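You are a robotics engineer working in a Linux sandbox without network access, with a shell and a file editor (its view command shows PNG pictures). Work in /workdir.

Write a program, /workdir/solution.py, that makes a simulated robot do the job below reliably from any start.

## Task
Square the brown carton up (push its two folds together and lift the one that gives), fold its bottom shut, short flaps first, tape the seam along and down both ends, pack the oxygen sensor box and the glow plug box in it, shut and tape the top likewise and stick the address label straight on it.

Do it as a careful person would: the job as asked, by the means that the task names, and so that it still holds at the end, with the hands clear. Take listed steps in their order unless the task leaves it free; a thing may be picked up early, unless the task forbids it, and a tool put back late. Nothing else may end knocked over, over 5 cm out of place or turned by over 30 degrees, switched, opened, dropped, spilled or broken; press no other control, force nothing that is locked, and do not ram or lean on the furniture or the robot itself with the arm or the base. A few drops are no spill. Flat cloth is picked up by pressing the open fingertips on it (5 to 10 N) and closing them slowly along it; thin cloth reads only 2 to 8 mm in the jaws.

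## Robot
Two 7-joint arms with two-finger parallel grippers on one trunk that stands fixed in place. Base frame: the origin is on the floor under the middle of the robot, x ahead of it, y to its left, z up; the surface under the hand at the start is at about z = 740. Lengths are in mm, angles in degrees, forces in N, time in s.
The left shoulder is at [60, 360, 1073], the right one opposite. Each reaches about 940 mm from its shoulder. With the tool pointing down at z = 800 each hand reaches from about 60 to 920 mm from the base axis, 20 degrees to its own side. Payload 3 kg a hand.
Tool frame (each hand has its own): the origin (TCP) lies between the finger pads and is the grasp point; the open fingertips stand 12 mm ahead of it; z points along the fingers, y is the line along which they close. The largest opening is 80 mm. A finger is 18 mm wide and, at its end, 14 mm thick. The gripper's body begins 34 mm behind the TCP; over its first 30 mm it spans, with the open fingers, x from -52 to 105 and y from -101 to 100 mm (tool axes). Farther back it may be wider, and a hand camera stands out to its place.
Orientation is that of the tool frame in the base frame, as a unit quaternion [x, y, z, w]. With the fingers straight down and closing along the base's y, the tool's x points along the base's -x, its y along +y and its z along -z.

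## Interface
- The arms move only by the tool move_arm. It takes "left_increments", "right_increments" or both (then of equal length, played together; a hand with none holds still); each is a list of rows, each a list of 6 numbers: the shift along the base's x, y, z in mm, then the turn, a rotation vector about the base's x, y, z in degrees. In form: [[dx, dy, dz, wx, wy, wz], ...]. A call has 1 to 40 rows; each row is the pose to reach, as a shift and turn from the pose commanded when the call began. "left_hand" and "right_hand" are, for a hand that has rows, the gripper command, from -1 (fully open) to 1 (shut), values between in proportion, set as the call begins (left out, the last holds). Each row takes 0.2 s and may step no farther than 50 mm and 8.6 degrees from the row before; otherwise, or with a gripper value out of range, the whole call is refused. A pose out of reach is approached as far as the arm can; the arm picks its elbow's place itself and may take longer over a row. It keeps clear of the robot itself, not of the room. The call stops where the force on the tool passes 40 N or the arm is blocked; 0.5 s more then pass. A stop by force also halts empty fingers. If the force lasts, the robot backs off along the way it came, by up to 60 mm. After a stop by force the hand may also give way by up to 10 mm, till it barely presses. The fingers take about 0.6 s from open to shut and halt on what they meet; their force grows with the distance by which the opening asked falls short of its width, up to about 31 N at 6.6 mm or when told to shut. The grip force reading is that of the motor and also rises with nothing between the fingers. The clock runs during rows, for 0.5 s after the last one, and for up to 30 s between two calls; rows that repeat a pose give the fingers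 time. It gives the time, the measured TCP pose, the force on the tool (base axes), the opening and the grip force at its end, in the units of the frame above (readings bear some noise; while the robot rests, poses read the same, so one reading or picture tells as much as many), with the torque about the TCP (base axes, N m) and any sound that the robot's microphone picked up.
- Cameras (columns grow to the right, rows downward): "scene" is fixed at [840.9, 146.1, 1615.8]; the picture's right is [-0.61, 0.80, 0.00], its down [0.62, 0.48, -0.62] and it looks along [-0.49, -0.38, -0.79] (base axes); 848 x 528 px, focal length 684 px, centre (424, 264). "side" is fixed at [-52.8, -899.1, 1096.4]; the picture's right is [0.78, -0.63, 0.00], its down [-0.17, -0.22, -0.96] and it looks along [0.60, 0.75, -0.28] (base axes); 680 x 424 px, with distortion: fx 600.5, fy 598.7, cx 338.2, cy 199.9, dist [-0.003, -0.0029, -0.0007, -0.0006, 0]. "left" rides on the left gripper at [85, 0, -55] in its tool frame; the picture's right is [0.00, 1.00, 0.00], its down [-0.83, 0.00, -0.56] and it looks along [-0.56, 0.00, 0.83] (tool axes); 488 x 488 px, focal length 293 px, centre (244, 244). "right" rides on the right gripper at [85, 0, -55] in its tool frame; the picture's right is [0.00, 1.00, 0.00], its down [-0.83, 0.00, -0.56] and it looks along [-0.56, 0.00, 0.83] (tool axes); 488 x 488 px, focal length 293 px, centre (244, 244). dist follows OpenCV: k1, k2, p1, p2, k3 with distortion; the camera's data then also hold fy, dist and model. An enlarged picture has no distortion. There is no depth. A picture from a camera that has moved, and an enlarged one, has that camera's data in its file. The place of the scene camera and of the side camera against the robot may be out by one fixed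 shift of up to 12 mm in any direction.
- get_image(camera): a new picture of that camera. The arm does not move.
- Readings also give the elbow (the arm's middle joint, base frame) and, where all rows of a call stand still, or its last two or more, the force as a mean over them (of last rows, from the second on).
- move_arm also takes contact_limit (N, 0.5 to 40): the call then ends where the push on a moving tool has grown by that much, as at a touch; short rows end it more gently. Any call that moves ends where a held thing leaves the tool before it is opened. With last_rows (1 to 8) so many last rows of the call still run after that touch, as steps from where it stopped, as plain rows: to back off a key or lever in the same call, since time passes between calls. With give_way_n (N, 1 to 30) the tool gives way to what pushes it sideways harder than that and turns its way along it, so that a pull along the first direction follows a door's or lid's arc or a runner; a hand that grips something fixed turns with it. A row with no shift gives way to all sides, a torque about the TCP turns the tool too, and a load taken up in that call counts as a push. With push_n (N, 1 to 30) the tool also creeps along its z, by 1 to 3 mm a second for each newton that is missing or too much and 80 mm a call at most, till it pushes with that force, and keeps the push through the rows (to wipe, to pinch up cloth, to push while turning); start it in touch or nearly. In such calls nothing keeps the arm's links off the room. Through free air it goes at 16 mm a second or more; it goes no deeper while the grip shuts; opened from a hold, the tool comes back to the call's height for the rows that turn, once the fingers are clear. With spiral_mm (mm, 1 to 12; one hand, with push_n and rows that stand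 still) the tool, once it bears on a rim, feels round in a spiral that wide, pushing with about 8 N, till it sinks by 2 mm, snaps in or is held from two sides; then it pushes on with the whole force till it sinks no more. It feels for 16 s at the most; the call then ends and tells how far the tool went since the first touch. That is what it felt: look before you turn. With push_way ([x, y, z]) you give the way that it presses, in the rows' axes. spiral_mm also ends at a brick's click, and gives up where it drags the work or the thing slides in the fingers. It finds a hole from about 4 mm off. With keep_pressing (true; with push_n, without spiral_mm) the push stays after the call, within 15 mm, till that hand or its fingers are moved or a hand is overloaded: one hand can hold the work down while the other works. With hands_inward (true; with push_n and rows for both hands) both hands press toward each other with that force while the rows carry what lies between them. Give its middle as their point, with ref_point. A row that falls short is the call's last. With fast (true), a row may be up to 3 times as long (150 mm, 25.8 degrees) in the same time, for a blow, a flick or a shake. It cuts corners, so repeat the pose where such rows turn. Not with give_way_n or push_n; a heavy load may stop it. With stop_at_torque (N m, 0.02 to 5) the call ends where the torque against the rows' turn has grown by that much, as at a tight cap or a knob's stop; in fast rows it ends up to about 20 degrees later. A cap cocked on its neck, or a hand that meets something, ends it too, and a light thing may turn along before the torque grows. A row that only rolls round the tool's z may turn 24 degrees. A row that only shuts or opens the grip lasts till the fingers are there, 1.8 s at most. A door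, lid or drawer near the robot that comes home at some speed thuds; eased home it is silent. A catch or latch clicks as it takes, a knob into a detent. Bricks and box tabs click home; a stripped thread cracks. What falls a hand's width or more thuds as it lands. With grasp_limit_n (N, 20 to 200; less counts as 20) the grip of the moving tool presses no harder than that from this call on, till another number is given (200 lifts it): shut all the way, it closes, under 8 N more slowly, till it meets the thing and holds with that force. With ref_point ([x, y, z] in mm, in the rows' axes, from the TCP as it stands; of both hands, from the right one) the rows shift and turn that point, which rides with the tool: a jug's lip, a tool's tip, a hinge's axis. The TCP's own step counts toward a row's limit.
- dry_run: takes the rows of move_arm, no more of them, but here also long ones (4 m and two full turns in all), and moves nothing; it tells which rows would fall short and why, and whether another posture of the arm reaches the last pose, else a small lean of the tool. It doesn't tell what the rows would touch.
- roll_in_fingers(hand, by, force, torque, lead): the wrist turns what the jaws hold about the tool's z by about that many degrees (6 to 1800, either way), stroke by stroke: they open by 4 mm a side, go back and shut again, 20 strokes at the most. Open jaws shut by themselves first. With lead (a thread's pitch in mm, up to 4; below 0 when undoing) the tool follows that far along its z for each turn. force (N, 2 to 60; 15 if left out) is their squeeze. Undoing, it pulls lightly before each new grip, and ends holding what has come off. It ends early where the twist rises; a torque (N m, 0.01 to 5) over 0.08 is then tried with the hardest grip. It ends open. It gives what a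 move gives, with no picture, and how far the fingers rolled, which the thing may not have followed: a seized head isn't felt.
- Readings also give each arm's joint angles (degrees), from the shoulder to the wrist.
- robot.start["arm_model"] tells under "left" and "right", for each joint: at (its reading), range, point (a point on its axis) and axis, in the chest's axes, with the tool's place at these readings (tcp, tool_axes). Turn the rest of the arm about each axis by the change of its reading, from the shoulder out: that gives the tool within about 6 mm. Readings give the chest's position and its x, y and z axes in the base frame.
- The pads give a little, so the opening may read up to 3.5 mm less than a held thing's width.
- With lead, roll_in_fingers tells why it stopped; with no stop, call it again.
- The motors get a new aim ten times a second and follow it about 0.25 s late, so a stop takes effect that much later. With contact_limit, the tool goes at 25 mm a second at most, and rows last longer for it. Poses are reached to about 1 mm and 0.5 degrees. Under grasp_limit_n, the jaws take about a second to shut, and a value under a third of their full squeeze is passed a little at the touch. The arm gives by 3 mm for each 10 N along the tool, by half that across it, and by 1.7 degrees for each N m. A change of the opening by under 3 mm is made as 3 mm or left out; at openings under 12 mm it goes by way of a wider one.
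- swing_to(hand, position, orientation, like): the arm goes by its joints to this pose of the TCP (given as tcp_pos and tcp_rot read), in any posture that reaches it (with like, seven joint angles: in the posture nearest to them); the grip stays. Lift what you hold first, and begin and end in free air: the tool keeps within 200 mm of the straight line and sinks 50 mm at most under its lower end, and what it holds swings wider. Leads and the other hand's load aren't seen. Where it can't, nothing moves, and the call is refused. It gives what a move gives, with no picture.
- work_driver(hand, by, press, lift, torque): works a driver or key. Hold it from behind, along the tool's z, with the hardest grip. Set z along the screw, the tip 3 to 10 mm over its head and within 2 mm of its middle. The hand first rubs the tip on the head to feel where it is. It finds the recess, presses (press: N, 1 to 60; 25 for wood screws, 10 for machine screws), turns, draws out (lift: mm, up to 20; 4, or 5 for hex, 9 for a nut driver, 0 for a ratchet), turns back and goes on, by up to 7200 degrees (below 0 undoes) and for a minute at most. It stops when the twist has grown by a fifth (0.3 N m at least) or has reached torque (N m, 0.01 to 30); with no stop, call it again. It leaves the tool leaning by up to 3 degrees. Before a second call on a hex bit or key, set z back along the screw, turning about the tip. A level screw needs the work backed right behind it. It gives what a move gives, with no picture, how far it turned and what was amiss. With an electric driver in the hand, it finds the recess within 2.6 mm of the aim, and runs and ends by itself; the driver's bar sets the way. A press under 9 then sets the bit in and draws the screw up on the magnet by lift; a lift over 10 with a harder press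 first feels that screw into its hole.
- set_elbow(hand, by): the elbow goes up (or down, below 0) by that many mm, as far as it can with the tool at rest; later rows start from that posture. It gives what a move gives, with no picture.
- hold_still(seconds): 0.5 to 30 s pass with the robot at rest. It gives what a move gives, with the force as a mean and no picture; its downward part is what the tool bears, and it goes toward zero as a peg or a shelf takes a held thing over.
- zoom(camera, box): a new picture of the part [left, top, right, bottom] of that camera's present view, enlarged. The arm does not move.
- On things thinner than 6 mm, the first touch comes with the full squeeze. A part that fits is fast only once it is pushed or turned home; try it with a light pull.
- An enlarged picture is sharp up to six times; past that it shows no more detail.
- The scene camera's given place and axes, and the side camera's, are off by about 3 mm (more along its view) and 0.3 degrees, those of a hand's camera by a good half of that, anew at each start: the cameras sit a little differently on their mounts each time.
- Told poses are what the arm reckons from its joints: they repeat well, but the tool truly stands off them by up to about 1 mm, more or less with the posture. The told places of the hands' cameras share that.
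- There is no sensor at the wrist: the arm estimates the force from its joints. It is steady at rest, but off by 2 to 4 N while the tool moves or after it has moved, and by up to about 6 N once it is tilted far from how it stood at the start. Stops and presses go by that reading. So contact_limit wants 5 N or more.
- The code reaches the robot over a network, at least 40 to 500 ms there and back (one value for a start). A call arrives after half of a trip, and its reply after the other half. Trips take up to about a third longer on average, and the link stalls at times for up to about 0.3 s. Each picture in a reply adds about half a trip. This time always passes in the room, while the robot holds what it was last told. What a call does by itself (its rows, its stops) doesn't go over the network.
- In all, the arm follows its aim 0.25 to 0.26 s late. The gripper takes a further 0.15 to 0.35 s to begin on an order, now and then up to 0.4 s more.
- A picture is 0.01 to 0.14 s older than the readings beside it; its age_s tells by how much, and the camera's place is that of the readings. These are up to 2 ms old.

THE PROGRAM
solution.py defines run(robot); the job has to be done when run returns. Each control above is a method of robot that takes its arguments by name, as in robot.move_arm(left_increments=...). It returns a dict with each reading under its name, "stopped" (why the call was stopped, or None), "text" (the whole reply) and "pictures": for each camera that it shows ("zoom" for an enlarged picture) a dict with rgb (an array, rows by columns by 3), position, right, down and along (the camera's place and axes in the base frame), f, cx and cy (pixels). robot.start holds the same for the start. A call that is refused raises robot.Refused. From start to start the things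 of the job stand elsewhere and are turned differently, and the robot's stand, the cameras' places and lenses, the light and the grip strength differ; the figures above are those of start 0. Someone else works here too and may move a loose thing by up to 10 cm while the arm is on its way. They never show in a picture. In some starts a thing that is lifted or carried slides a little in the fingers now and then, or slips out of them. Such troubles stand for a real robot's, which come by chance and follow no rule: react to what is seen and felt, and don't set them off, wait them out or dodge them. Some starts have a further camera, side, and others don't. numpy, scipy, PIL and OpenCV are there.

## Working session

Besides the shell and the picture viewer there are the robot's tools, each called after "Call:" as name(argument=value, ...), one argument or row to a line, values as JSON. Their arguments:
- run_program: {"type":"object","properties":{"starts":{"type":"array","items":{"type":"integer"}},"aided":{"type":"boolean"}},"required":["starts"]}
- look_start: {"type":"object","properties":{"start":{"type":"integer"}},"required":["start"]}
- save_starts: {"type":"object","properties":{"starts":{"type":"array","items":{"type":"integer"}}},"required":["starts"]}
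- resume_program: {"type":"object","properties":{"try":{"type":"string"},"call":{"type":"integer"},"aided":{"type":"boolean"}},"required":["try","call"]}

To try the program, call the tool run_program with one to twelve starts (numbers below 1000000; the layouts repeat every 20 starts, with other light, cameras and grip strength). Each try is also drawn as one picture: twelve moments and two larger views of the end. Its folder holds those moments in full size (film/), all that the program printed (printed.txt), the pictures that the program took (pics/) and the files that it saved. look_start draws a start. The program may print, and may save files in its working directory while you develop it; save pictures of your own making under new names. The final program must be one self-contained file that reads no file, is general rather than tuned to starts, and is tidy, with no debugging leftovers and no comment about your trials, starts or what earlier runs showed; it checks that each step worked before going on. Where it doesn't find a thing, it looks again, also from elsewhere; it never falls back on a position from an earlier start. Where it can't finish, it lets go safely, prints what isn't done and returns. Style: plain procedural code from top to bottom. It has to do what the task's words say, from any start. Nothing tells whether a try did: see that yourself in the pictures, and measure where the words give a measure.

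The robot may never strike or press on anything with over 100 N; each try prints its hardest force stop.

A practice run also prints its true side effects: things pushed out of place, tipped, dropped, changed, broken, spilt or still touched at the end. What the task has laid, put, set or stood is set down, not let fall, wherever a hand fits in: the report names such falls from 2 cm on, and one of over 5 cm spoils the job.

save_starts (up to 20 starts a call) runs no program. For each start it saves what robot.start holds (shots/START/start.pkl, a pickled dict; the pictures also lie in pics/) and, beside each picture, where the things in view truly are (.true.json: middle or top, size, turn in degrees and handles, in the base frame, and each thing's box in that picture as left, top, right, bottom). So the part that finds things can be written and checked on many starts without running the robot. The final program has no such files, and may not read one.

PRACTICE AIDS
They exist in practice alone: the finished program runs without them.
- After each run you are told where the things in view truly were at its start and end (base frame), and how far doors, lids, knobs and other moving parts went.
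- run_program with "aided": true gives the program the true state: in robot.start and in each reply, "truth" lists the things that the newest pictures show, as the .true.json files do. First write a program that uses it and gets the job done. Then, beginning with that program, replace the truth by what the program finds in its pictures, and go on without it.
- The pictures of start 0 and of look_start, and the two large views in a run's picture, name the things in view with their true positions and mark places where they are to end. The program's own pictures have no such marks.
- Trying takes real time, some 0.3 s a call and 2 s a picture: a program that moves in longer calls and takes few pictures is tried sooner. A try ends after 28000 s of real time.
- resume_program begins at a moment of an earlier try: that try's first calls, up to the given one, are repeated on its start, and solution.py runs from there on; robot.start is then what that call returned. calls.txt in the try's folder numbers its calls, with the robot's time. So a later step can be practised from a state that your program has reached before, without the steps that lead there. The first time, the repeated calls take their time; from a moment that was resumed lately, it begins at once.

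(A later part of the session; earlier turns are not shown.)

```bash
cd /workdir; wc -l src/*.py; cat src/1_core.py src/2_arms.py
```

```text
  169 src/1_core.py
  234 src/2_arms.py
  296 src/3_strokes.py
  446 src/4_vision.py
  630 src/5_steps.py
 1775 total
"""Erect, tape, pack, shut and label a carton with two arms.

Poses are 4 x 4 matrices in the base frame (mm). Each two-handed stroke is laid out in the
carton's own frame; a model of the arms then picks the place on the table where it fits.
"""
import itertools

import cv2
import numpy as np
from scipy.optimize import minimize
from scipy.spatial.transform import Rotation

X, Y, Z = np.eye(3)
HANDS = ('left', 'right')
SIDE = {'left': 1, 'right': -1}
TABLE = 740.0
GIVE = 0.28       # mm by which an arm yields to each newton

bot = {}      # the robot, its last reply, the poses commanded and what the hands hold
world = {}    # where things were last seen


class Trouble(Exception):
    """A step did not go as it should."""


# ------------------------------------------------------------------ geometry
def sin(degrees):
    return np.sin(np.radians(degrees))


def cos(degrees):
    return np.cos(np.radians(degrees))


def unit(v):
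    return np.asarray(v, float) / np.linalg.norm(v)


def shift(v):
    T = np.eye(4)
    T[:3, 3] = v
    return T


def turn(axis, degrees):
    T = np.eye(4)
    T[:3, :3] = Rotation.from_rotvec(np.radians(degrees) * np.asarray(axis, float)).as_matrix()
    return T


def place(x, y, azimuth, height=0.0):
    return shift((x, y, TABLE + height)) @ turn(Z, azimuth)


def tool(at, fingers, camera):
    """The tool pose at a point, with the fingers one way and the camera's side toward another."""
    T = shift(at)
    T[:3, 2] = unit(fingers)
    T[:3, 1] = unit(np.cross(fingers, camera))
    T[:3, 0] = np.cross(T[:3, 1], T[:3, 2])
    return T


def raised(T, by):
    return shift(Z * by) @ T


def azimuth(T):
    return np.degrees(np.arctan2(T[..., 1, 0], T[..., 0, 0]))


def apply(T, points):
    return points @ np.swapaxes(T[..., :3, :3], -1, -2) + T[..., None, :3, 3]


def twist(a, b):
    """The turn from pose a to pose b, as a rotation vector in degrees."""
    return np.degrees(Rotation.from_matrix(b[..., :3, :3] @ np.swapaxes(a[..., :3, :3], -1, -2)).as_rotvec())


def apart(a, b):
    return np.linalg.norm(a[:3, 3] - b[:3, 3]) + 2 * np.linalg.norm(twist(a, b))


def blend(a, b, part):
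    T = np.array(a)
    T[..., :3, :3] = Rotation.from_rotvec(np.radians(twist(a, b)) * part).as_matrix() @ a[..., :3, :3]
    T[..., :3, 3] += (b[..., :3, 3] - a[..., :3, 3]) * part
    return T


def filled(path, step, swivel):
    """The path with poses put in between; each of its entries is a stack of poses."""
    rows = [path[0]]
    for a, b in zip(path, path[1:]):
        way = np.linalg.norm(b[..., :3, 3] - a[..., :3, 3], axis=-1).max()
        count = int(np.ceil(max(1, way / step, np.linalg.norm(twist(a, b), axis=-1).max() / swivel)))
        rows += [blend(a, b, k / count) for k in range(1, count + 1)]
    return rows


# ------------------------------------------------------------------ moving
def call(control, **arguments):
    reply = getattr(bot['robot'], control)(**arguments)
    if 'left_tcp_pos' in reply:
        bot['reply'] = reply
    return reply


def reading(hand, name):
    return np.array(bot['reply'][hand + '_' + name], float)


def measured(hand):
    T = shift(reading(hand, 'tcp_pos'))
    T[:3, :3] = Rotation.from_quat(reading(hand, 'tcp_rot')).as_matrix()
    return T


def move(paths, speed=50.0, swivel=25.0, opening=None, **options):
    """Take the hands through their poses together, at no more than speed mm/s and swivel degrees/s."""
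    hands = list(paths)
    keys = np.stack([[bot[h], *np.reshape(paths[h], (-1, 4, 4))] for h in hands], axis=1)
    rows = filled(keys, speed / 5, swivel / 5)[1:]
    size = min(40, int(850 / swivel))
    for first in range(0, len(rows), size):
        part = np.array(rows[first:first + size])
        for i, h in enumerate(hands):
            options[h + '_increments'] = np.hstack([part[:, i, :3, 3] - bot[h][:3, 3], twist(bot[h], part[:, i])]).round(3).tolist()
            if opening is not None:
                options[h + '_hand'] = 1 - opening / 40
        reply = call('move_arm', **options)
        short = 'out of reach' in reply['text']
        for i, h in enumerate(hands):
            bot[h] = measured(h) if reply['stopped'] or short or 'push_n' in options else part[-1, i]
            if 'push_n' in options and not reply['stopped']:
                bot[h][:3, 3] += np.array(options.get('push_way', bot[h][:3, 2])) * options['push_n'] * GIVE
        if reply['stopped'] and 'as much as was asked' in reply['stopped']:
            return True
        if reply['stopped'] or short:
            raise Trouble(reply['stopped'] or 'a pose was out of reach')
    return False


def stroke(frame, paths, rows=slice(None), **options):
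    """Play some of the poses of a stroke that is laid out in a frame."""
    return move({h: frame @ np.array(p)[rows] for h, p in paths.items()}, **options)


def feel_way(frame, paths, rows, limit=12, **options):
    """Play poses where nothing should be in the way."""
    if stroke(frame, paths, rows, contact_limit=limit, **options):
        raise Trouble('a hand met something in its way')


def nudge(hands, way, **options):
    return move({h: shift(way) @ bot[h] for h in hands}, **options)


def jaws(hands, opening, **options):
    move({h: [bot[h]] * 4 for h in hands}, opening=opening, **options)


def close_on(hands, name, thinnest, thickest, force=200):
    jaws(hands, 0, grasp_limit_n=force)
    jaws(hands, 0)
    if not all(thinnest < reading(h, 'opening') < thickest for h in hands):
        raise Trouble('%s is not between the fingers' % name)


# ------------------------------------------------------------------ a model of the arms
# Balls (x, y, z, radius) that cover a hand in its tool frame; the first four are its fingers.
HAND = np.array([(0, y, z, r) for y, z, r in ((-27, 2, 10), (27, 2, 10), (-33, -20, 12), (33, -20, 12))]
                + [(0, y, -52, 18) for y in range(-84, 85, 24)] + [(0, y, -76, 25) for y in range(-76, 77, 38)]
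                + [(-39, 0, -60, 15), (-39, 0, -72, 15), (100, 0, -67, 19), (65, 0, -80, 14), (0, 0, -135, 48),
                   (15, 68, -132, 27), (15, -68, -132, 27), (0, 0, -195, 52), (0, 0, -235, 54)], float)
NO_LOAD = np.zeros((0, 4))
USUAL_JOINTS = np.array([0, 0, 0, 120, 0, 60, -45.0])
REST = np.array([-20, -20, 0, 120, 0, 80, -20.0])


def load_arms(start):
    chest, axes = np.array(start['chest position']), np.array(start['chest axes']).T
    for h in HANDS:
        model = start['arm_model'][h]
        axis = np.array([unit(axes @ a) for a in model['axis']])
        tip = shift(chest + axes @ model['tcp'])
        tip[:3, :3] = Rotation.from_matrix(axes @ np.array(model['tool_axes']).T).as_matrix()
        bot[h, 'arm'] = dict(at=np.array(model['at']), range=np.array(model['range']).T, axis=axis, tip=tip,
                             point=np.array(model['point']) @ axes.T + chest, cross=np.array([np.cross(np.eye(3), a) for a in axis]))


def forward(hand, joints):
    """Tool poses, joint points and joint axes for rows of joint angles."""
    arm = bot[hand, 'arm']
    angle = (joints - arm['at'])[..., None, None]
    turns = np.eye(3) + sin(angle) * arm['cross'] + (1 - cos(angle)) * (arm['cross'] @ arm['cross'])
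    T = np.tile(np.eye(4), (len(joints), 1, 1))
    points, axes = np.zeros((2, len(joints), 7, 3))
    for i in range(7):
        points[:, i], axes[:, i] = T[:, :3, :3] @ arm['point'][i] + T[:, :3, 3], T[:, :3, :3] @ arm['axis'][i]
        T[:, :3, :3] = T[:, :3, :3] @ turns[:, i]
        T[:, :3, 3] = points[:, i] - T[:, :3, :3] @ arm['point'][i]
    return T @ arm['tip'], points, axes


def inverse(hand, joints, goals, rounds):
    """The least joint motion toward the goals, and by how many mm they are still missed."""
    low, high = bot[hand, 'arm']['range']
    for i in range(rounds + 1):
        T, points, axes = forward(hand, joints)
        M = goals[:, :3, :3] @ np.swapaxes(T[:, :3, :3], 1, 2)
        spin = (M - np.swapaxes(M, 1, 2))[:, [2, 0, 1], [1, 2, 0]] / 2
        size = np.linalg.norm(spin, axis=1) + 1e-9
        spin *= (np.arctan2(size, (np.trace(M, axis1=1, axis2=2) - 1) / 2) / size)[:, None]
        error = np.hstack([(goals[:, :3, 3] - T[:, :3, 3]) / 1000, spin])
        if i == rounds:
            return joints, np.linalg.norm(error * [1000, 1000, 1000, 200, 200, 200], axis=1)
        J = np.concatenate([np.cross(axes, T[:, None, :3, 3] - points) / 1000, axes], axis=2)
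        for _ in range(2):
            change = np.degrees(J @ np.linalg.solve(np.swapaxes(J, 1, 2) @ J + 1e-5 * np.eye(6), error[..., None]))[..., 0]
            J = J * ~((joints <= low) & (change < 0) | (joints >= high) & (change > 0))[..., None]
        change *= np.minimum(1, 30 / (np.abs(change).max(axis=1, keepdims=True) + 1e-9))
        joints = np.clip(joints + change, low, high)


def balls(hand, joints, load=NO_LOAD):
    """Balls that cover hand, load and arm (the six last are its fixed stand), for joint angles of any shape."""
    T, P, A = forward(hand, joints.reshape(-1, 7))
    ahead = A[:, 4] * np.sign(np.sum(A[:, 4] * (P[:, 4] - P[:, 3]), axis=1, keepdims=True))
    links = [(P[:, 4] - ahead * d - A[:, 5] * s * SIDE[hand], r) for d, s, r in
             ((0, 0, 58), (0, 70, 58), (65, 90, 34), (120, 82, 32), (175, 50, 48), (230, 0, 60), (310, 0, 60))]
    links += [(P[:, 3] + A[:, 3] * s, 62) for s in (-55, 55)] + [(P[:, 0] + (P[:, 2] - P[:, 0]) * t, 62) for t in (0.85, 0.6)]
    links += [(P[:, 0] + (P[:, 2] - P[:, 0]) * 0.35, 62)] + [(P[:, 1] + A[:, 1] * s, 62) for s in (-92, 92)]
    links += [(P[:, 0] - Z * d, r) for d, r in ((0, 62), (95, 64), (200, 75))]
    held = np.vstack([HAND, load])
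    middles = np.concatenate([apply(T, held[:, :3]), np.stack([c for c, r in links], axis=1)], axis=1)
    radii = np.r_[held[:, 3], [r for c, r in links]]
    return middles.reshape(*joints.shape[:-1], -1, 3), radii


def gap(a, b):
    """The least distance between two sets of balls."""
    square = (a[0] ** 2).sum(-1)[..., :, None] + (b[0] ** 2).sum(-1)[..., None, :] - 2 * a[0] @ np.swapaxes(b[0], -1, -2)
    return (np.sqrt(np.maximum(square, 0)) - a[1][:, None] - b[1]).min(axis=(-1, -2))


def clearance(middles, radii, ignore=()):
    """The least distance of balls from the things that stand on the table."""
    least = np.full(middles.shape[:-2], 1000.0)
    for name, blocks in world['blocks'].items():
        for T, half in blocks if name not in ignore else ():
            out = np.abs((middles - T[:3, 3]) @ T[:3, :3]) - half
            distance = np.linalg.norm(np.maximum(out, 0), axis=-1) + np.minimum(out.max(axis=-1), 0)
            least = np.minimum(least, (distance - radii).min(axis=-1))
    return least


def lack(have, want):
    """A cost that is nil where there is as much room as wanted, and 10 where there is none."""
    return 10 * (np.maximum(want - have, 0) / want) ** 2


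def other(hand):
    return HANDS[1 - HANDS.index(hand)]


def arm_now(hand):
    return balls(hand, reading(hand, 'joint angles'), bot[hand, 'load'])


def follow(hand, rows, seeds, ignore=('carton',), load=NO_LOAD, beside=None):
    """For each column of rows of tool poses: the cost of the best posture that follows it, and its joint angles."""
    count = rows.shape[1]
    spread = np.random.default_rng(bot['failures']).uniform(-1, 1, (seeds, 7)) * [50, 20, 50, 20, 110, 30, 0]
    spread[:2] = 0
    spread[:, 6] = np.resize([-75, 75], seeds)
    joints = np.tile(USUAL_JOINTS + spread, (count, 1))
    joints[:, 0] += np.repeat(np.degrees(np.arctan2(360 - rows[0, :, 1, 3] * SIDE[hand], rows[0, :, 0, 3])), seeds)
    goals = np.repeat(rows, seeds, axis=1)
    joints, miss = inverse(hand, joints, goals[0], 18)
    track = [joints]
    for goal in goals[1:]:
        joints, missed = inverse(hand, joints, goal, 3)
        miss = np.maximum(miss, missed)
        track.append(joints)
    track = np.array(track)
    low, high = bot[hand, 'arm']['range']
    cost = 10 * np.maximum(miss - 1, 0) + lack(np.minimum(track - low, high - track).min(axis=(0, 2)), 10)
    cost += np.maximum(np.abs(np.diff(track, axis=0, prepend=track[:1])).max(axis=(0, 2)) - 25, 0) / 2
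    cost += np.abs(track[..., [0, 2]]).max(axis=(0, 2)) / 100
    alive = np.flatnonzero(cost < 100)
    if len(alive):
        stand, rooms = arm_now(other(hand)), []
        for i, joints in enumerate(track[:, alive]):
            middles, radii = balls(hand, joints, load)
            moving, height = (middles[:, :-6], radii[:-6]), middles[..., 2] - radii - TABLE
            rooms.append([lack(clearance(*moving, ignore), 15), lack(height[:, 4:len(HAND)].min(axis=1), 15),
                          lack(height[:, -17:-8].min(axis=1), 50), lack(gap(moving, (stand[0][-6:], stand[1][-6:])) - 15, 35),
                          lack(gap((middles[:, :-15], radii[:-15]), (middles[:, -6:], radii[-6:])) - 12, 28)])
            if beside is not None:
                rooms[-1].append(lack(gap(moving, (beside[0][i, alive // seeds], beside[1])) + (5 if i else -12), 20))
        cost[alive] += np.max(rooms, axis=0).sum(axis=0)
    best = np.arange(count) * seeds + cost.reshape(count, seeds).argmin(axis=1)
    return cost[best], track[:, best]


def rehearse(paths, seeds=4, loads={}, **options):
    """The cost of playing paths together, and the joint angles. A path's entries are poses or stacks of alternatives.

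    Each arm in turn picks its posture beside that of the other."""
    hands = list(paths)
    keys = np.concatenate([np.reshape(paths[h], (len(paths[h]), -1, 4, 4)) for h in hands], axis=1)
    rows = np.split(np.array(filled(keys, 70, 16)), len(hands), axis=1)
    costs, tracks, beside = {}, {}, None
    for h, own in list(zip(hands, rows)) * len(hands):
        costs[h], tracks[h] = follow(h, own, seeds, load=loads.get(h, NO_LOAD), beside=beside, **options)
        beside = balls(h, tracks[h], loads.get(h, NO_LOAD))
    return sum(costs.values()), tracks


def at(frames, paths):
    """A stroke put into each of several frames."""
    return {h: np.asarray(frames) @ np.array(p)[:, None] for h, p in paths.items()}


def efforts(options, lay_out, **how):
    """The cost of the stroke that each of several options gives."""
    strokes = [lay_out(option) for option in options]
    return rehearse({h: np.stack([s[h] for s in strokes], axis=1) for h in strokes[0]}, **how)[0]


def easiest(options, lay_out, **how):
    return options[int(np.argmin(efforts(options, lay_out, **how)))]


# ------------------------------------------------------------------ going from one stroke to the next
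def swing(hand, joints, halvings=2):
    """Go to a posture by the joints; a swing that is refused as a whole is tried in halves."""
    T = forward(hand, joints[None])[0][0]
    try:
        reply = call('swing_to', hand=hand, position=T[:3, 3].tolist(), like=joints.tolist(),
                     orientation=Rotation.from_matrix(T[:3, :3]).as_quat().tolist())
    except bot['robot'].Refused:
        if not halvings:
            raise
        swing(hand, (reading(hand, 'joint angles') + joints) / 2, halvings - 1)
        return swing(hand, joints, halvings - 1)
    bot[hand] = measured(hand)
    if reply['stopped']:
        raise Trouble(reply['stopped'])


def room_on_way(legs):
    """The least room that swings by the joints, one after the other, leave to the things and the other arm."""
    now = {h: reading(h, 'joint angles') for h in HANDS}
    least = []
    for hand, joints in legs:
        middles, radii = balls(hand, np.linspace(now[hand], joints, 20), bot[hand, 'load'])
        moving = middles[:, :-6], radii[:-6]
        room = np.minimum(clearance(*moving), gap(moving, balls(other(hand), now[other(hand)], bot[other(hand), 'load'])) + 20)
        least.append(np.minimum(room, (moving[0][..., 2] - moving[1]).min(axis=1) - TABLE)[1:].min())
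        now[hand] = joints
    return min(least)


def travel(goals):
    """Swing the arms to postures, directly where there is room, else by way of their rest."""
    direct = [[(h, goals[h]) for h in order] for order in itertools.permutations(goals)]
    detours = [[(h, REST) for h in first] + legs
               for first in (['left'], ['right'], HANDS, HANDS[::-1]) for legs in direct]
    routes = [legs for legs in direct + detours if all(h in goals or not bot[h, 'busy'] for h, joints in legs)]
    refusal = None
    for attempt in range(4):
        legs = routes.pop(int(np.argmax([min(room_on_way(legs), 35) for legs in routes])))
        try:
            for hand, joints in legs:
                if np.abs(joints - reading(hand, 'joint angles')).max() > 1:
                    swing(hand, joints)
            return
        except bot['robot'].Refused as error:
            refusal = error
            if not routes:
                break
    raise Trouble('no way for the arm: %s' % refusal)


def rest(*hands):
    travel({h: REST for h in hands})


def take_up(frame, paths, **how):
    """Bring the hands to the start of a stroke, in postures that can play all of it."""
    cost, tracks = rehearse(at([frame], paths), seeds=40, **how)
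    if cost[0] > 60:
        raise Trouble('the arms have no room for this')
    goals = {h: track[0, 0] for h, track in tracks.items()}
    for h in HANDS:
        if h not in goals and not bot[h, 'busy'] and gap(balls(other(h), tracks[other(h)]), arm_now(h)).min() < 60:
            goals[h] = REST
    travel(goals)
    stroke(frame, paths, slice(1), speed=100)
```

```bash
cd /workdir && cat src/3_strokes.py
```

```text
# ------------------------------------------------------------------ the carton and the strokes that work it
# The carton's frame lies in the middle of its walls, x along the seam and z toward the end that is worked on.
BOARD = 3.5
LENGTH, WIDTH, FLAP = 240.0, 170.0, 86.0
HALF = np.array([LENGTH / 2 + BOARD, WIDTH / 2 + BOARD, 52.3])     # outside, when shut
SHORT_HINGE = np.array([(LENGTH + BOARD) / 2, 0, 46.0])
LONG_HINGE = np.array([0, (WIDTH + BOARD) / 2, 50.0])
RIM = 137.0                                                       # the height of open flaps
OPEN = np.array([HALF[0], HALF[1], RIM])
TIP, PAD = 12.0, 14.0                                             # a finger's reach past the TCP and its thickness

# The tape gun's frame lies in the middle of its outline, x toward the nose and z along the roll's axle.
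ROLLER, ROLLER_RADIUS = np.array([141.5, -50.5, 0]), 12.0
ROLL, ROLL_RADIUS = np.array([36.0, 9.0, 0]), 53.5
GUN_RESTS = {'plate down': shift(Z * 29), 'plate up': shift(Z * 27) @ turn(Y, -3) @ turn(X, 180),
             'on its roll': shift(Z * 50) @ turn(Y, -21) @ turn(X, -90), 'on its back': shift(Z * 45) @ turn(Y, 7) @ turn(X, 90)}
GUN = np.array([(x, -16.5, 0, 16) for x in range(-115, -20, 25)] + [(36 + 26 * cos(a), 9 + 26 * sin(a), 0, 33) for a in range(0, 360, 60)]
               + [(-140, -16.5, 0, 30), (105, -35, -10, 24), (141.5, -50.5, 14, 13), (141.5, -50.5, -14, 13)], float)
GUN_GRIP = shift((-39, -16.5, 2)) @ turn(Y, -17) @ tool((0, 0, 0), -Z, -X)      # the hand leans toward the end of the handle
GUN_PICK = GUN_RESTS['plate down'] @ GUN_GRIP
GUN_LOAD = np.column_stack([apply(np.linalg.inv(GUN_GRIP), GUN[:, :3]), GUN[:, 3]])

# A box's frame lies under its middle, x along it.
BOX_PLAY = 6.0                                                    # between its sides and the open fingers
BOX_ROOM = np.array([(0, y, 0) for y in (-100, 0, 100)], float)   # the span of the hand that takes it
BOX_LOAD = np.array([(x, 0, 11, 30) for x in (-22, 7, 37, 66)], float)

LABEL_LENGTH, LABEL_WIDTH, FEEDER_HEIGHT = 114.0, 76.0, 75.0
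LABEL_OFFSET = -26.0                                              # from the middle of the feeder to that of the label
LABEL_PLACE = np.array([0, -41, HALF[2]])                         # on one long flap
LABEL_LOAD = np.array([(x, 0, z, 24) for x in (-18, 18) for z in (30, 65, 95)], float)


def corners(low, high):
    return np.array(list(itertools.product(*zip(low, high))), float)


def paired(rows):
    """Paths for both hands from rows of (left, right) poses."""
    return dict(zip(HANDS, map(list, zip(*rows))))


def pressing(middle, spot, camera):
    """The fingertips of both hands come down on a face, on either side of its middle."""
    return {h: [tool(middle + np.multiply(spot, SIDE[h]) + Z * (up + TIP), -Z, camera * SIDE[h]) for up in (170, 50, 9, 5)] for h in HANDS}


def flat_press():
    """A lying carton's frame is under the wall that stays down, x toward the left fold."""
    return pressing((-WIDTH / 2, 0, 2 * BOARD), (115, 0, 0), X)


def shut_press(height):
    return pressing(Z * (height + HALF[2]), (80, 66, 0), Y)


def drift(angle):
    """How far the carton is pushed to the right as it opens, which keeps its left wall off the left hand."""
    return np.interp(angle, [15, 55, 90], [0, 30, 100])


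def fold_poses(angle, squeeze):
    """Fingers at the two folds of a carton opened by an angle.

    The left wall rises against the back of the left hand; at last the right hand leans over till its back lies on the top."""
    fold = LENGTH / 2 - drift(angle)
    left = turn(Y, np.interp(angle, [60, 100], [0, 18])) @ tool((0, 0, TIP), -Z, X)
    left = raised(left, 2 - apply(left, np.array([[9, 0, TIP]]))[0, 2])
    back = apply(left, np.array([(-9, 0, TIP), (-52, 0, -46), (-52, 0, -81)]))
    wall = (np.maximum(back[:, 2] - BOARD, 0) * -cos(angle) + BOARD) / sin(angle)
    reach = max(BOARD * sin(angle) - back[0, 0], *(wall - back[:, 0])[1:])
    lean = np.interp(angle, [25, 70, 100], [0, 30, 48])
    out, down = np.array([-cos(lean), 0, sin(lean)]), np.array([-sin(lean), 0, -cos(lean)])
    corner = np.array([fold - LENGTH - WIDTH * cos(angle), 0, BOARD + WIDTH * sin(angle)])
    skin = BOARD * max(sin(angle - lean), sin(lean)) - squeeze
    return shift(X * (fold + reach - squeeze)) @ left, tool(corner + down * (7.4 - TIP) + out * (skin + 9), down, out)


def squaring(angle=2, squeeze=10.0):
    """Down beside the folds, squeeze, and lift the right fold until the walls stand."""
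    angles = [angle] + [a for a in (5, 8, 14, *range(20, 101, 10)) if a > angle + 2]
    rows = [[raised(T, z) for T in fold_poses(angle, -11)] for z in (200, 70, 0)]
    return paired(rows + [fold_poses(a, np.interp(a, [8, 20, 40], [squeeze, 3, 0.7])) for a in angles])


def overbending():
    """Board springs back, so the walls are pushed on well past square and eased back."""
    there = [fold_poses(a, 0.7)[1] for a in (100, 109, 118, 127, 135)]
    back = [shift(X * (drift(a) - drift(90))) @ fold_poses(a, -2.5)[1] for a in (130, 120, 110, 100, 90, 80)]
    return {'right': there + back + [shift(way) @ back[-1] for way in ((-30, 0, 50), (-50, 0, 150))]}


def trimming(angle):
    """Fingertips on the top of the lying carton draw it over the wall below."""
    top = WIDTH + 2 * BOARD + TIP
    return {'right': [tool((x, 0, top + up), -Z, -X) for x, up in ((-40, 120), (-40, 25), (-40, -1.5), (WIDTH * cos(angle) - 40, -1.5),
                                                                   (WIDTH * cos(angle) - 40, 25), (-40, 120))]}


def tips_on_walls(axis, spot, camera, clear):
    """Flat fingertips on two opposite walls, or that far clear of them."""
    return [tool(spot + axis * side * (HALF @ axis + TIP + clear), -axis * side, camera) for side in (1, -1)]


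def carried(start, end, lift, outline, count=6):
    """Frames from start to end that keep the lowest corner of the outline just over the table."""
    frames = [blend(start, end, part) for part in np.linspace(0, 1, count)]
    floor = apply(start, outline)[:, 2].min()
    return [raised(T, floor + lift - apply(T, outline)[:, 2].min()) for T in frames] + [end]


def rolling(start, end, axis, spot, camera, outline):
    """Squeeze two walls between the fingertips, roll the carton from start to end in the air and let go."""
    def hold(frame, clear, up=0):
        return [raised(frame @ T, up) for T in tips_on_walls(axis, spot, camera, clear)]
    rows = [hold(start, 35, 200), hold(start, 20), hold(start, 4), hold(start, -3.5)]
    rows += [hold(frame, -3.5) for frame in carried(start, end, 12, outline)]
    return paired(rows + [hold(end, 8), hold(end, 15, 70), hold(end, 40, 220)])


def standing_up(start, end):
    """From lying on a long wall to standing bottom up."""
    lying = start @ shift(Z * HALF[1]) @ turn(X, -90)
    return rolling(lying, end @ shift(Z * RIM), X, np.array([0, -55, 10]), Z - Y, corners(-OPEN, OPEN))


def on_end(frame):
    return frame @ shift(Z * HALF[0]) @ turn(Y, 90)


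def turning_on_end(start, end):
    """From standing bottom up to standing on a short wall, the open top toward the robot."""
    return rolling(start @ shift(Z * RIM), on_end(end), Y, np.array([-45, 0, 0]), Z - X, corners(-OPEN, HALF))


def carrying(start, end, flap, offset, spread, skew=0.0, bent=(0, 0)):
    """Pinch the two long flaps, carry the carton from start to end, squaring it on the way, and bend the flaps outward."""
    def hold(frame, up=0, bends=(0, 0), askew=0.0):
        poses = []
        for s, side in ((1, flap), (-1, -flap)):
            hinge = LONG_HINGE * (1, side, 1) + (s * offset + side * LONG_HINGE[1] * sin(askew), 0, up)
            poses.append(frame @ shift(hinge) @ turn(X, side * bends[side < 0]) @ tool(Z * (FLAP - 13), -Z, X * s * offset))
        return poses
    rows = [hold(start, up, np.clip(bent, -20, 20).tolist(), skew) for up in (120, 45, 0)]
    rows += [hold(frame, 10) for frame in (start, blend(start, end, 0.5), end)] + [hold(end)]
    rows += [hold(end, 0, (bend, bend)) for bend in (-16, -32, -12)] if spread else []
    return paired(rows + [hold(end, 120, (-12 * spread,) * 2)])


def pinching(spread=False):
    return carrying(np.eye(4), np.eye(4), 1, 80, spread)


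def flap_point(hinge, outward, angle, radius):
    """A point on the outer face of a flap that is folded in by an angle."""
    return hinge + (Z * cos(angle) - outward * sin(angle)) * radius + (outward * cos(angle) + Z * sin(angle)) * BOARD / 2


def short_flap_folding(camera):
    """One finger of each open hand takes a short flap far past flat, so that it springs back to flat."""
    def poses(angle, radius, up=0):
        reach = 40 + (PAD if angle <= 90 else 0)
        return [tool(flap_point(SHORT_HINGE * (s, 1, 1), X * s, angle, radius) + (reach * s, -33 * camera, TIP + up), -Z, Y * camera)
                for s in (1, -1)]
    rows = [poses(-14, 62, 140), poses(-14, 62, 45)] + [poses(a, 62) for a in (-14, 0, 15, 30, 45, 60, 75, 90)]
    rows += [poses(a, r) for a, r in ((105, 46), (120, 42), (135, 39), (150, 38), (177, 38), (140, 40), (115, 40), (91, 40))]
    return paired(rows + [poses(91, 40, 40), poses(91, 40, 200)])


def long_flap_folding():
    def poses(angle, up=0):
        lean = np.interp(angle, [0, 90], [8, 25])
        both = []
        for s in (1, -1):
            T = tool((0, 0, 0), -Z * cos(lean) - Y * s * sin(lean), Y * s)
            face = Y * s * cos(angle) + Z * sin(angle)
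            edges = apply(T, np.array([(-9, 0, TIP), (9, 0, TIP)]))
            point = flap_point(LONG_HINGE * (1, s, 1), Y * s, angle, 56) + (25 * s, 0, up)
            both.append(shift(point - edges[0] + face * max(0, (edges[0] - edges[1]) @ face)) @ T)
        return both
    rows = [poses(-32, 140), poses(-32, 55)] + [poses(a) for a in (-32, -15, 0, 15, 30, 45, 60, 75, 95, 70, 50, 30)]
    return paired(rows + [poses(10, 130)])


def gun_at(x, height, lean):
    """The hand that holds the gun with its roller over the seam at x, the handle leaning the way it goes, toward -x."""
    return shift((x, 0, HALF[2] + height)) @ tool((0, 0, 0), -Y, X * sin(lean) - Z * cos(lean)) @ shift(-ROLLER) @ GUN_GRIP


def holding(x, height, y=0.0, camera=162.0, lean=0.0):
    """The fingertips on both long flaps, the hand leaning toward its camera's side."""
    return shift((x, y, HALF[2] + height + 9 * sin(lean))) @ turn(Z, camera) @ turn(Y, lean) @ tool(Z * TIP, -Z, X)


def taping():
    """The legs of laying the tape up one end, along the seam and down the other, as (left hand's keys, gun's keys).

    The left hand holds the carton ahead of the gun, makes way for it and then holds behind it, in line with its push.
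    The gun yields in the fingers, so its way lies well inside the walls."""
    return {'start': ([(-90, 85)], [(165, 130, 0)]),
            'astride': ([(-90, 25)], []),
            'hold': ([(-90, -6)], []),
            'to wall': ([], [(148, -47, 0)]),
            'up': ([], [(126, -47, 0), (114, -7, 0), (127, 7, 0), (119, 17, 0), (117, 17, 0)]),
            'on top': ([], [(117, 9.5, 0)]),
            'first part': ([], [(76, 9.5, -3), (35, 9.5, -6)]),
            'make way': ([(-90, 45), (-90, 90, 220, 110)], []),
            'second part': ([], [(5, 9, 2), (-25, 8.5, 13), (-55, 8, 25)]),
            'come back': ([(85, 90, 220, 62, 22), (85, 20, 6, 62, 22)], []),
            'hold again': ([(85, -6, 6, 62, 22)], []),
            'third part': ([], [(-88, 8, 27), (-119, 8.5, 30)]),
            'down': ([], [(-132, 12, 44), (-140, 5, 58), (-139, -5, 64), (-127, -8, 75), (-125, -35, 75)]),
            'cut': ([], [(-125, -37, 40)]),
            'leave': ([(85, 30, 6, 62, 22), (85, 110, 60, 62, 22)], [(-165, -30, 40), (-165, 70, 30)])}


def taping_paths():
    rows = [[None, None]]
    for holds, guns in taping().values():
        for hold, gun in itertools.zip_longest(holds, guns):
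            rows.append([holding(*hold) if hold else rows[-1][0], gun_at(*gun) if gun else rows[-1][1]])
    return dict(reversed(paired(rows[1:]).items()))


RIGHTING_LEANS = 25, 32, 40


def righting(lean):
    """The left hand pinches the upper flap of the carton that stands on a short wall, and tips it onto its bottom."""
    start, end = on_end(np.eye(4)), shift((50, 0, HALF[2])) @ turn(Y, 180)
    grip = tool((-SHORT_HINGE[0], 55 - lean, -128), Z * cos(lean) - Y * sin(lean), Y)
    off = [grip @ shift((0, 0, -back)) for back in (40, 70)]
    tipping = [T @ grip for T in carried(start, end, 0, corners(-OPEN, HALF), 10)[:-1]]
    return {'left': [raised(start @ off[1], 170), start @ off[1], start @ off[0]] + tipping + [end @ off[0], raised(end @ off[1], 70)]}


def picking(grip, hand):
    return {hand: [raised(grip, z) for z in (230, 70, 0)]}


def toppling(rest):
    """The fingers push the top of the roll, which tips a gun that stands on edge onto its plate."""
    roll, axle = apply(GUN_RESTS[rest], ROLL), GUN_RESTS[rest][:3, 2]
    return {'right': [tool(roll + axle * side + Z * up, -Z, axle) for side, up in ((65, 260), (65, 130), (65, 45), (-28, 45), (-28, 200))]}


def turning_over(goal):
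    """Lifted by the end of its handle in a light grip, a gun that lies plate up swivels between the pads until it hangs.

    It is swung past the plumb line, stood on its nose and laid down on its plate at the goal."""
    def grip(x, z, lean):
        return shift((x, 16.5, z)) @ turn(Y, lean) @ tool((0, 0, 0), -Z, -X)
    lifting = [grip(x, z, -17) for x, z in ((-135, 260), (-135, 100), (-135, 28), (-115, 130), (-55, 230), (20, 330))]
    arc = [grip(-145 + 280 * cos(a), 29 + 280 * sin(a), min(45, a)) for a in (55, 40, 25, 12, 3, 0)]
    laying = [grip(-20, 330, lean) for lean in (-17, 45)] + arc + [raised(arc[-1], 200)]
    return {'right': lifting + [goal @ turn(Z, 180) @ T for T in laying]}


def box_grip(end=0, x=-22, roll=0):
    return turn(Z, end) @ shift((x, 0, 31 + abs(roll) / 6)) @ turn(X, roll) @ tool((0, 0, 0), -Z, X)


def packing(floor, camera=1, hand='left'):
    """A box goes in across the seam, into the middle, where the short flaps miss it. The hand only just fits between the long walls."""
    return picking(shift((0, -7 * camera, floor - HALF[2])) @ turn(Z, 90 * camera) @ box_grip(), hand)


def pitched(point, pitch):
    return tool(point, X * cos(pitch) - Z * sin(pitch), Y)


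def peeling():
    """Scoop up the end of the label that sticks out of the feeder, and draw it off."""
    end = np.array([LABEL_OFFSET - LABEL_LENGTH / 2, 0, FEEDER_HEIGHT])
    points = (-50, 0, 180), (-40, 0, 70), (-30, 0, 0), (2, 0, 0), (8, 0, 12), (9, 0, 22), (3, 0, 45), (-25, 0, 110), (-50, 0, 180)
    return {'right': [pitched(end + p, 47) for p in points]}


def labelling():
    """The free end goes down first, then the middle; the left hand holds the carton while the fingers peel off."""
    def back(pitch):
        return Z * sin(pitch) - X * cos(pitch)
    far = LABEL_PLACE + X * LABEL_LENGTH / 2
    rows = [pitched(far + back(rest) * 76 + back(pitch) * 33 + Z * up, pitch) for pitch, rest, up in
            ((47, 57, 120), (47, 57, 25), (47, 57, 15), (47, 50, -1), (50, 35, -1), (55, 20, -1), (62, 0, 1))]
    rows += [shift(way) @ rows[-1] for way in ((-12, 0, -6), (-50, 0, -6), (-60, 0, 130))]
    steady = [tool((95, 62, HALF[2] + TIP + up), -Z, Y) for up in [150, 20] + [-2] * 7 + [150]]
    return {'right': rows, 'left': steady}


def smoothing():
    """The fingertips press the label down, from the end that was laid first."""
    ways = [(44, 90)] + [(x, up) for x in (44, 22, 0, -22, -44) for up in (8, -3, 8)] + [(-44, 130)]
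    return {'right': [tool(LABEL_PLACE + (x, 0, TIP + up), -Z, -X) for x, up in ways]}
```

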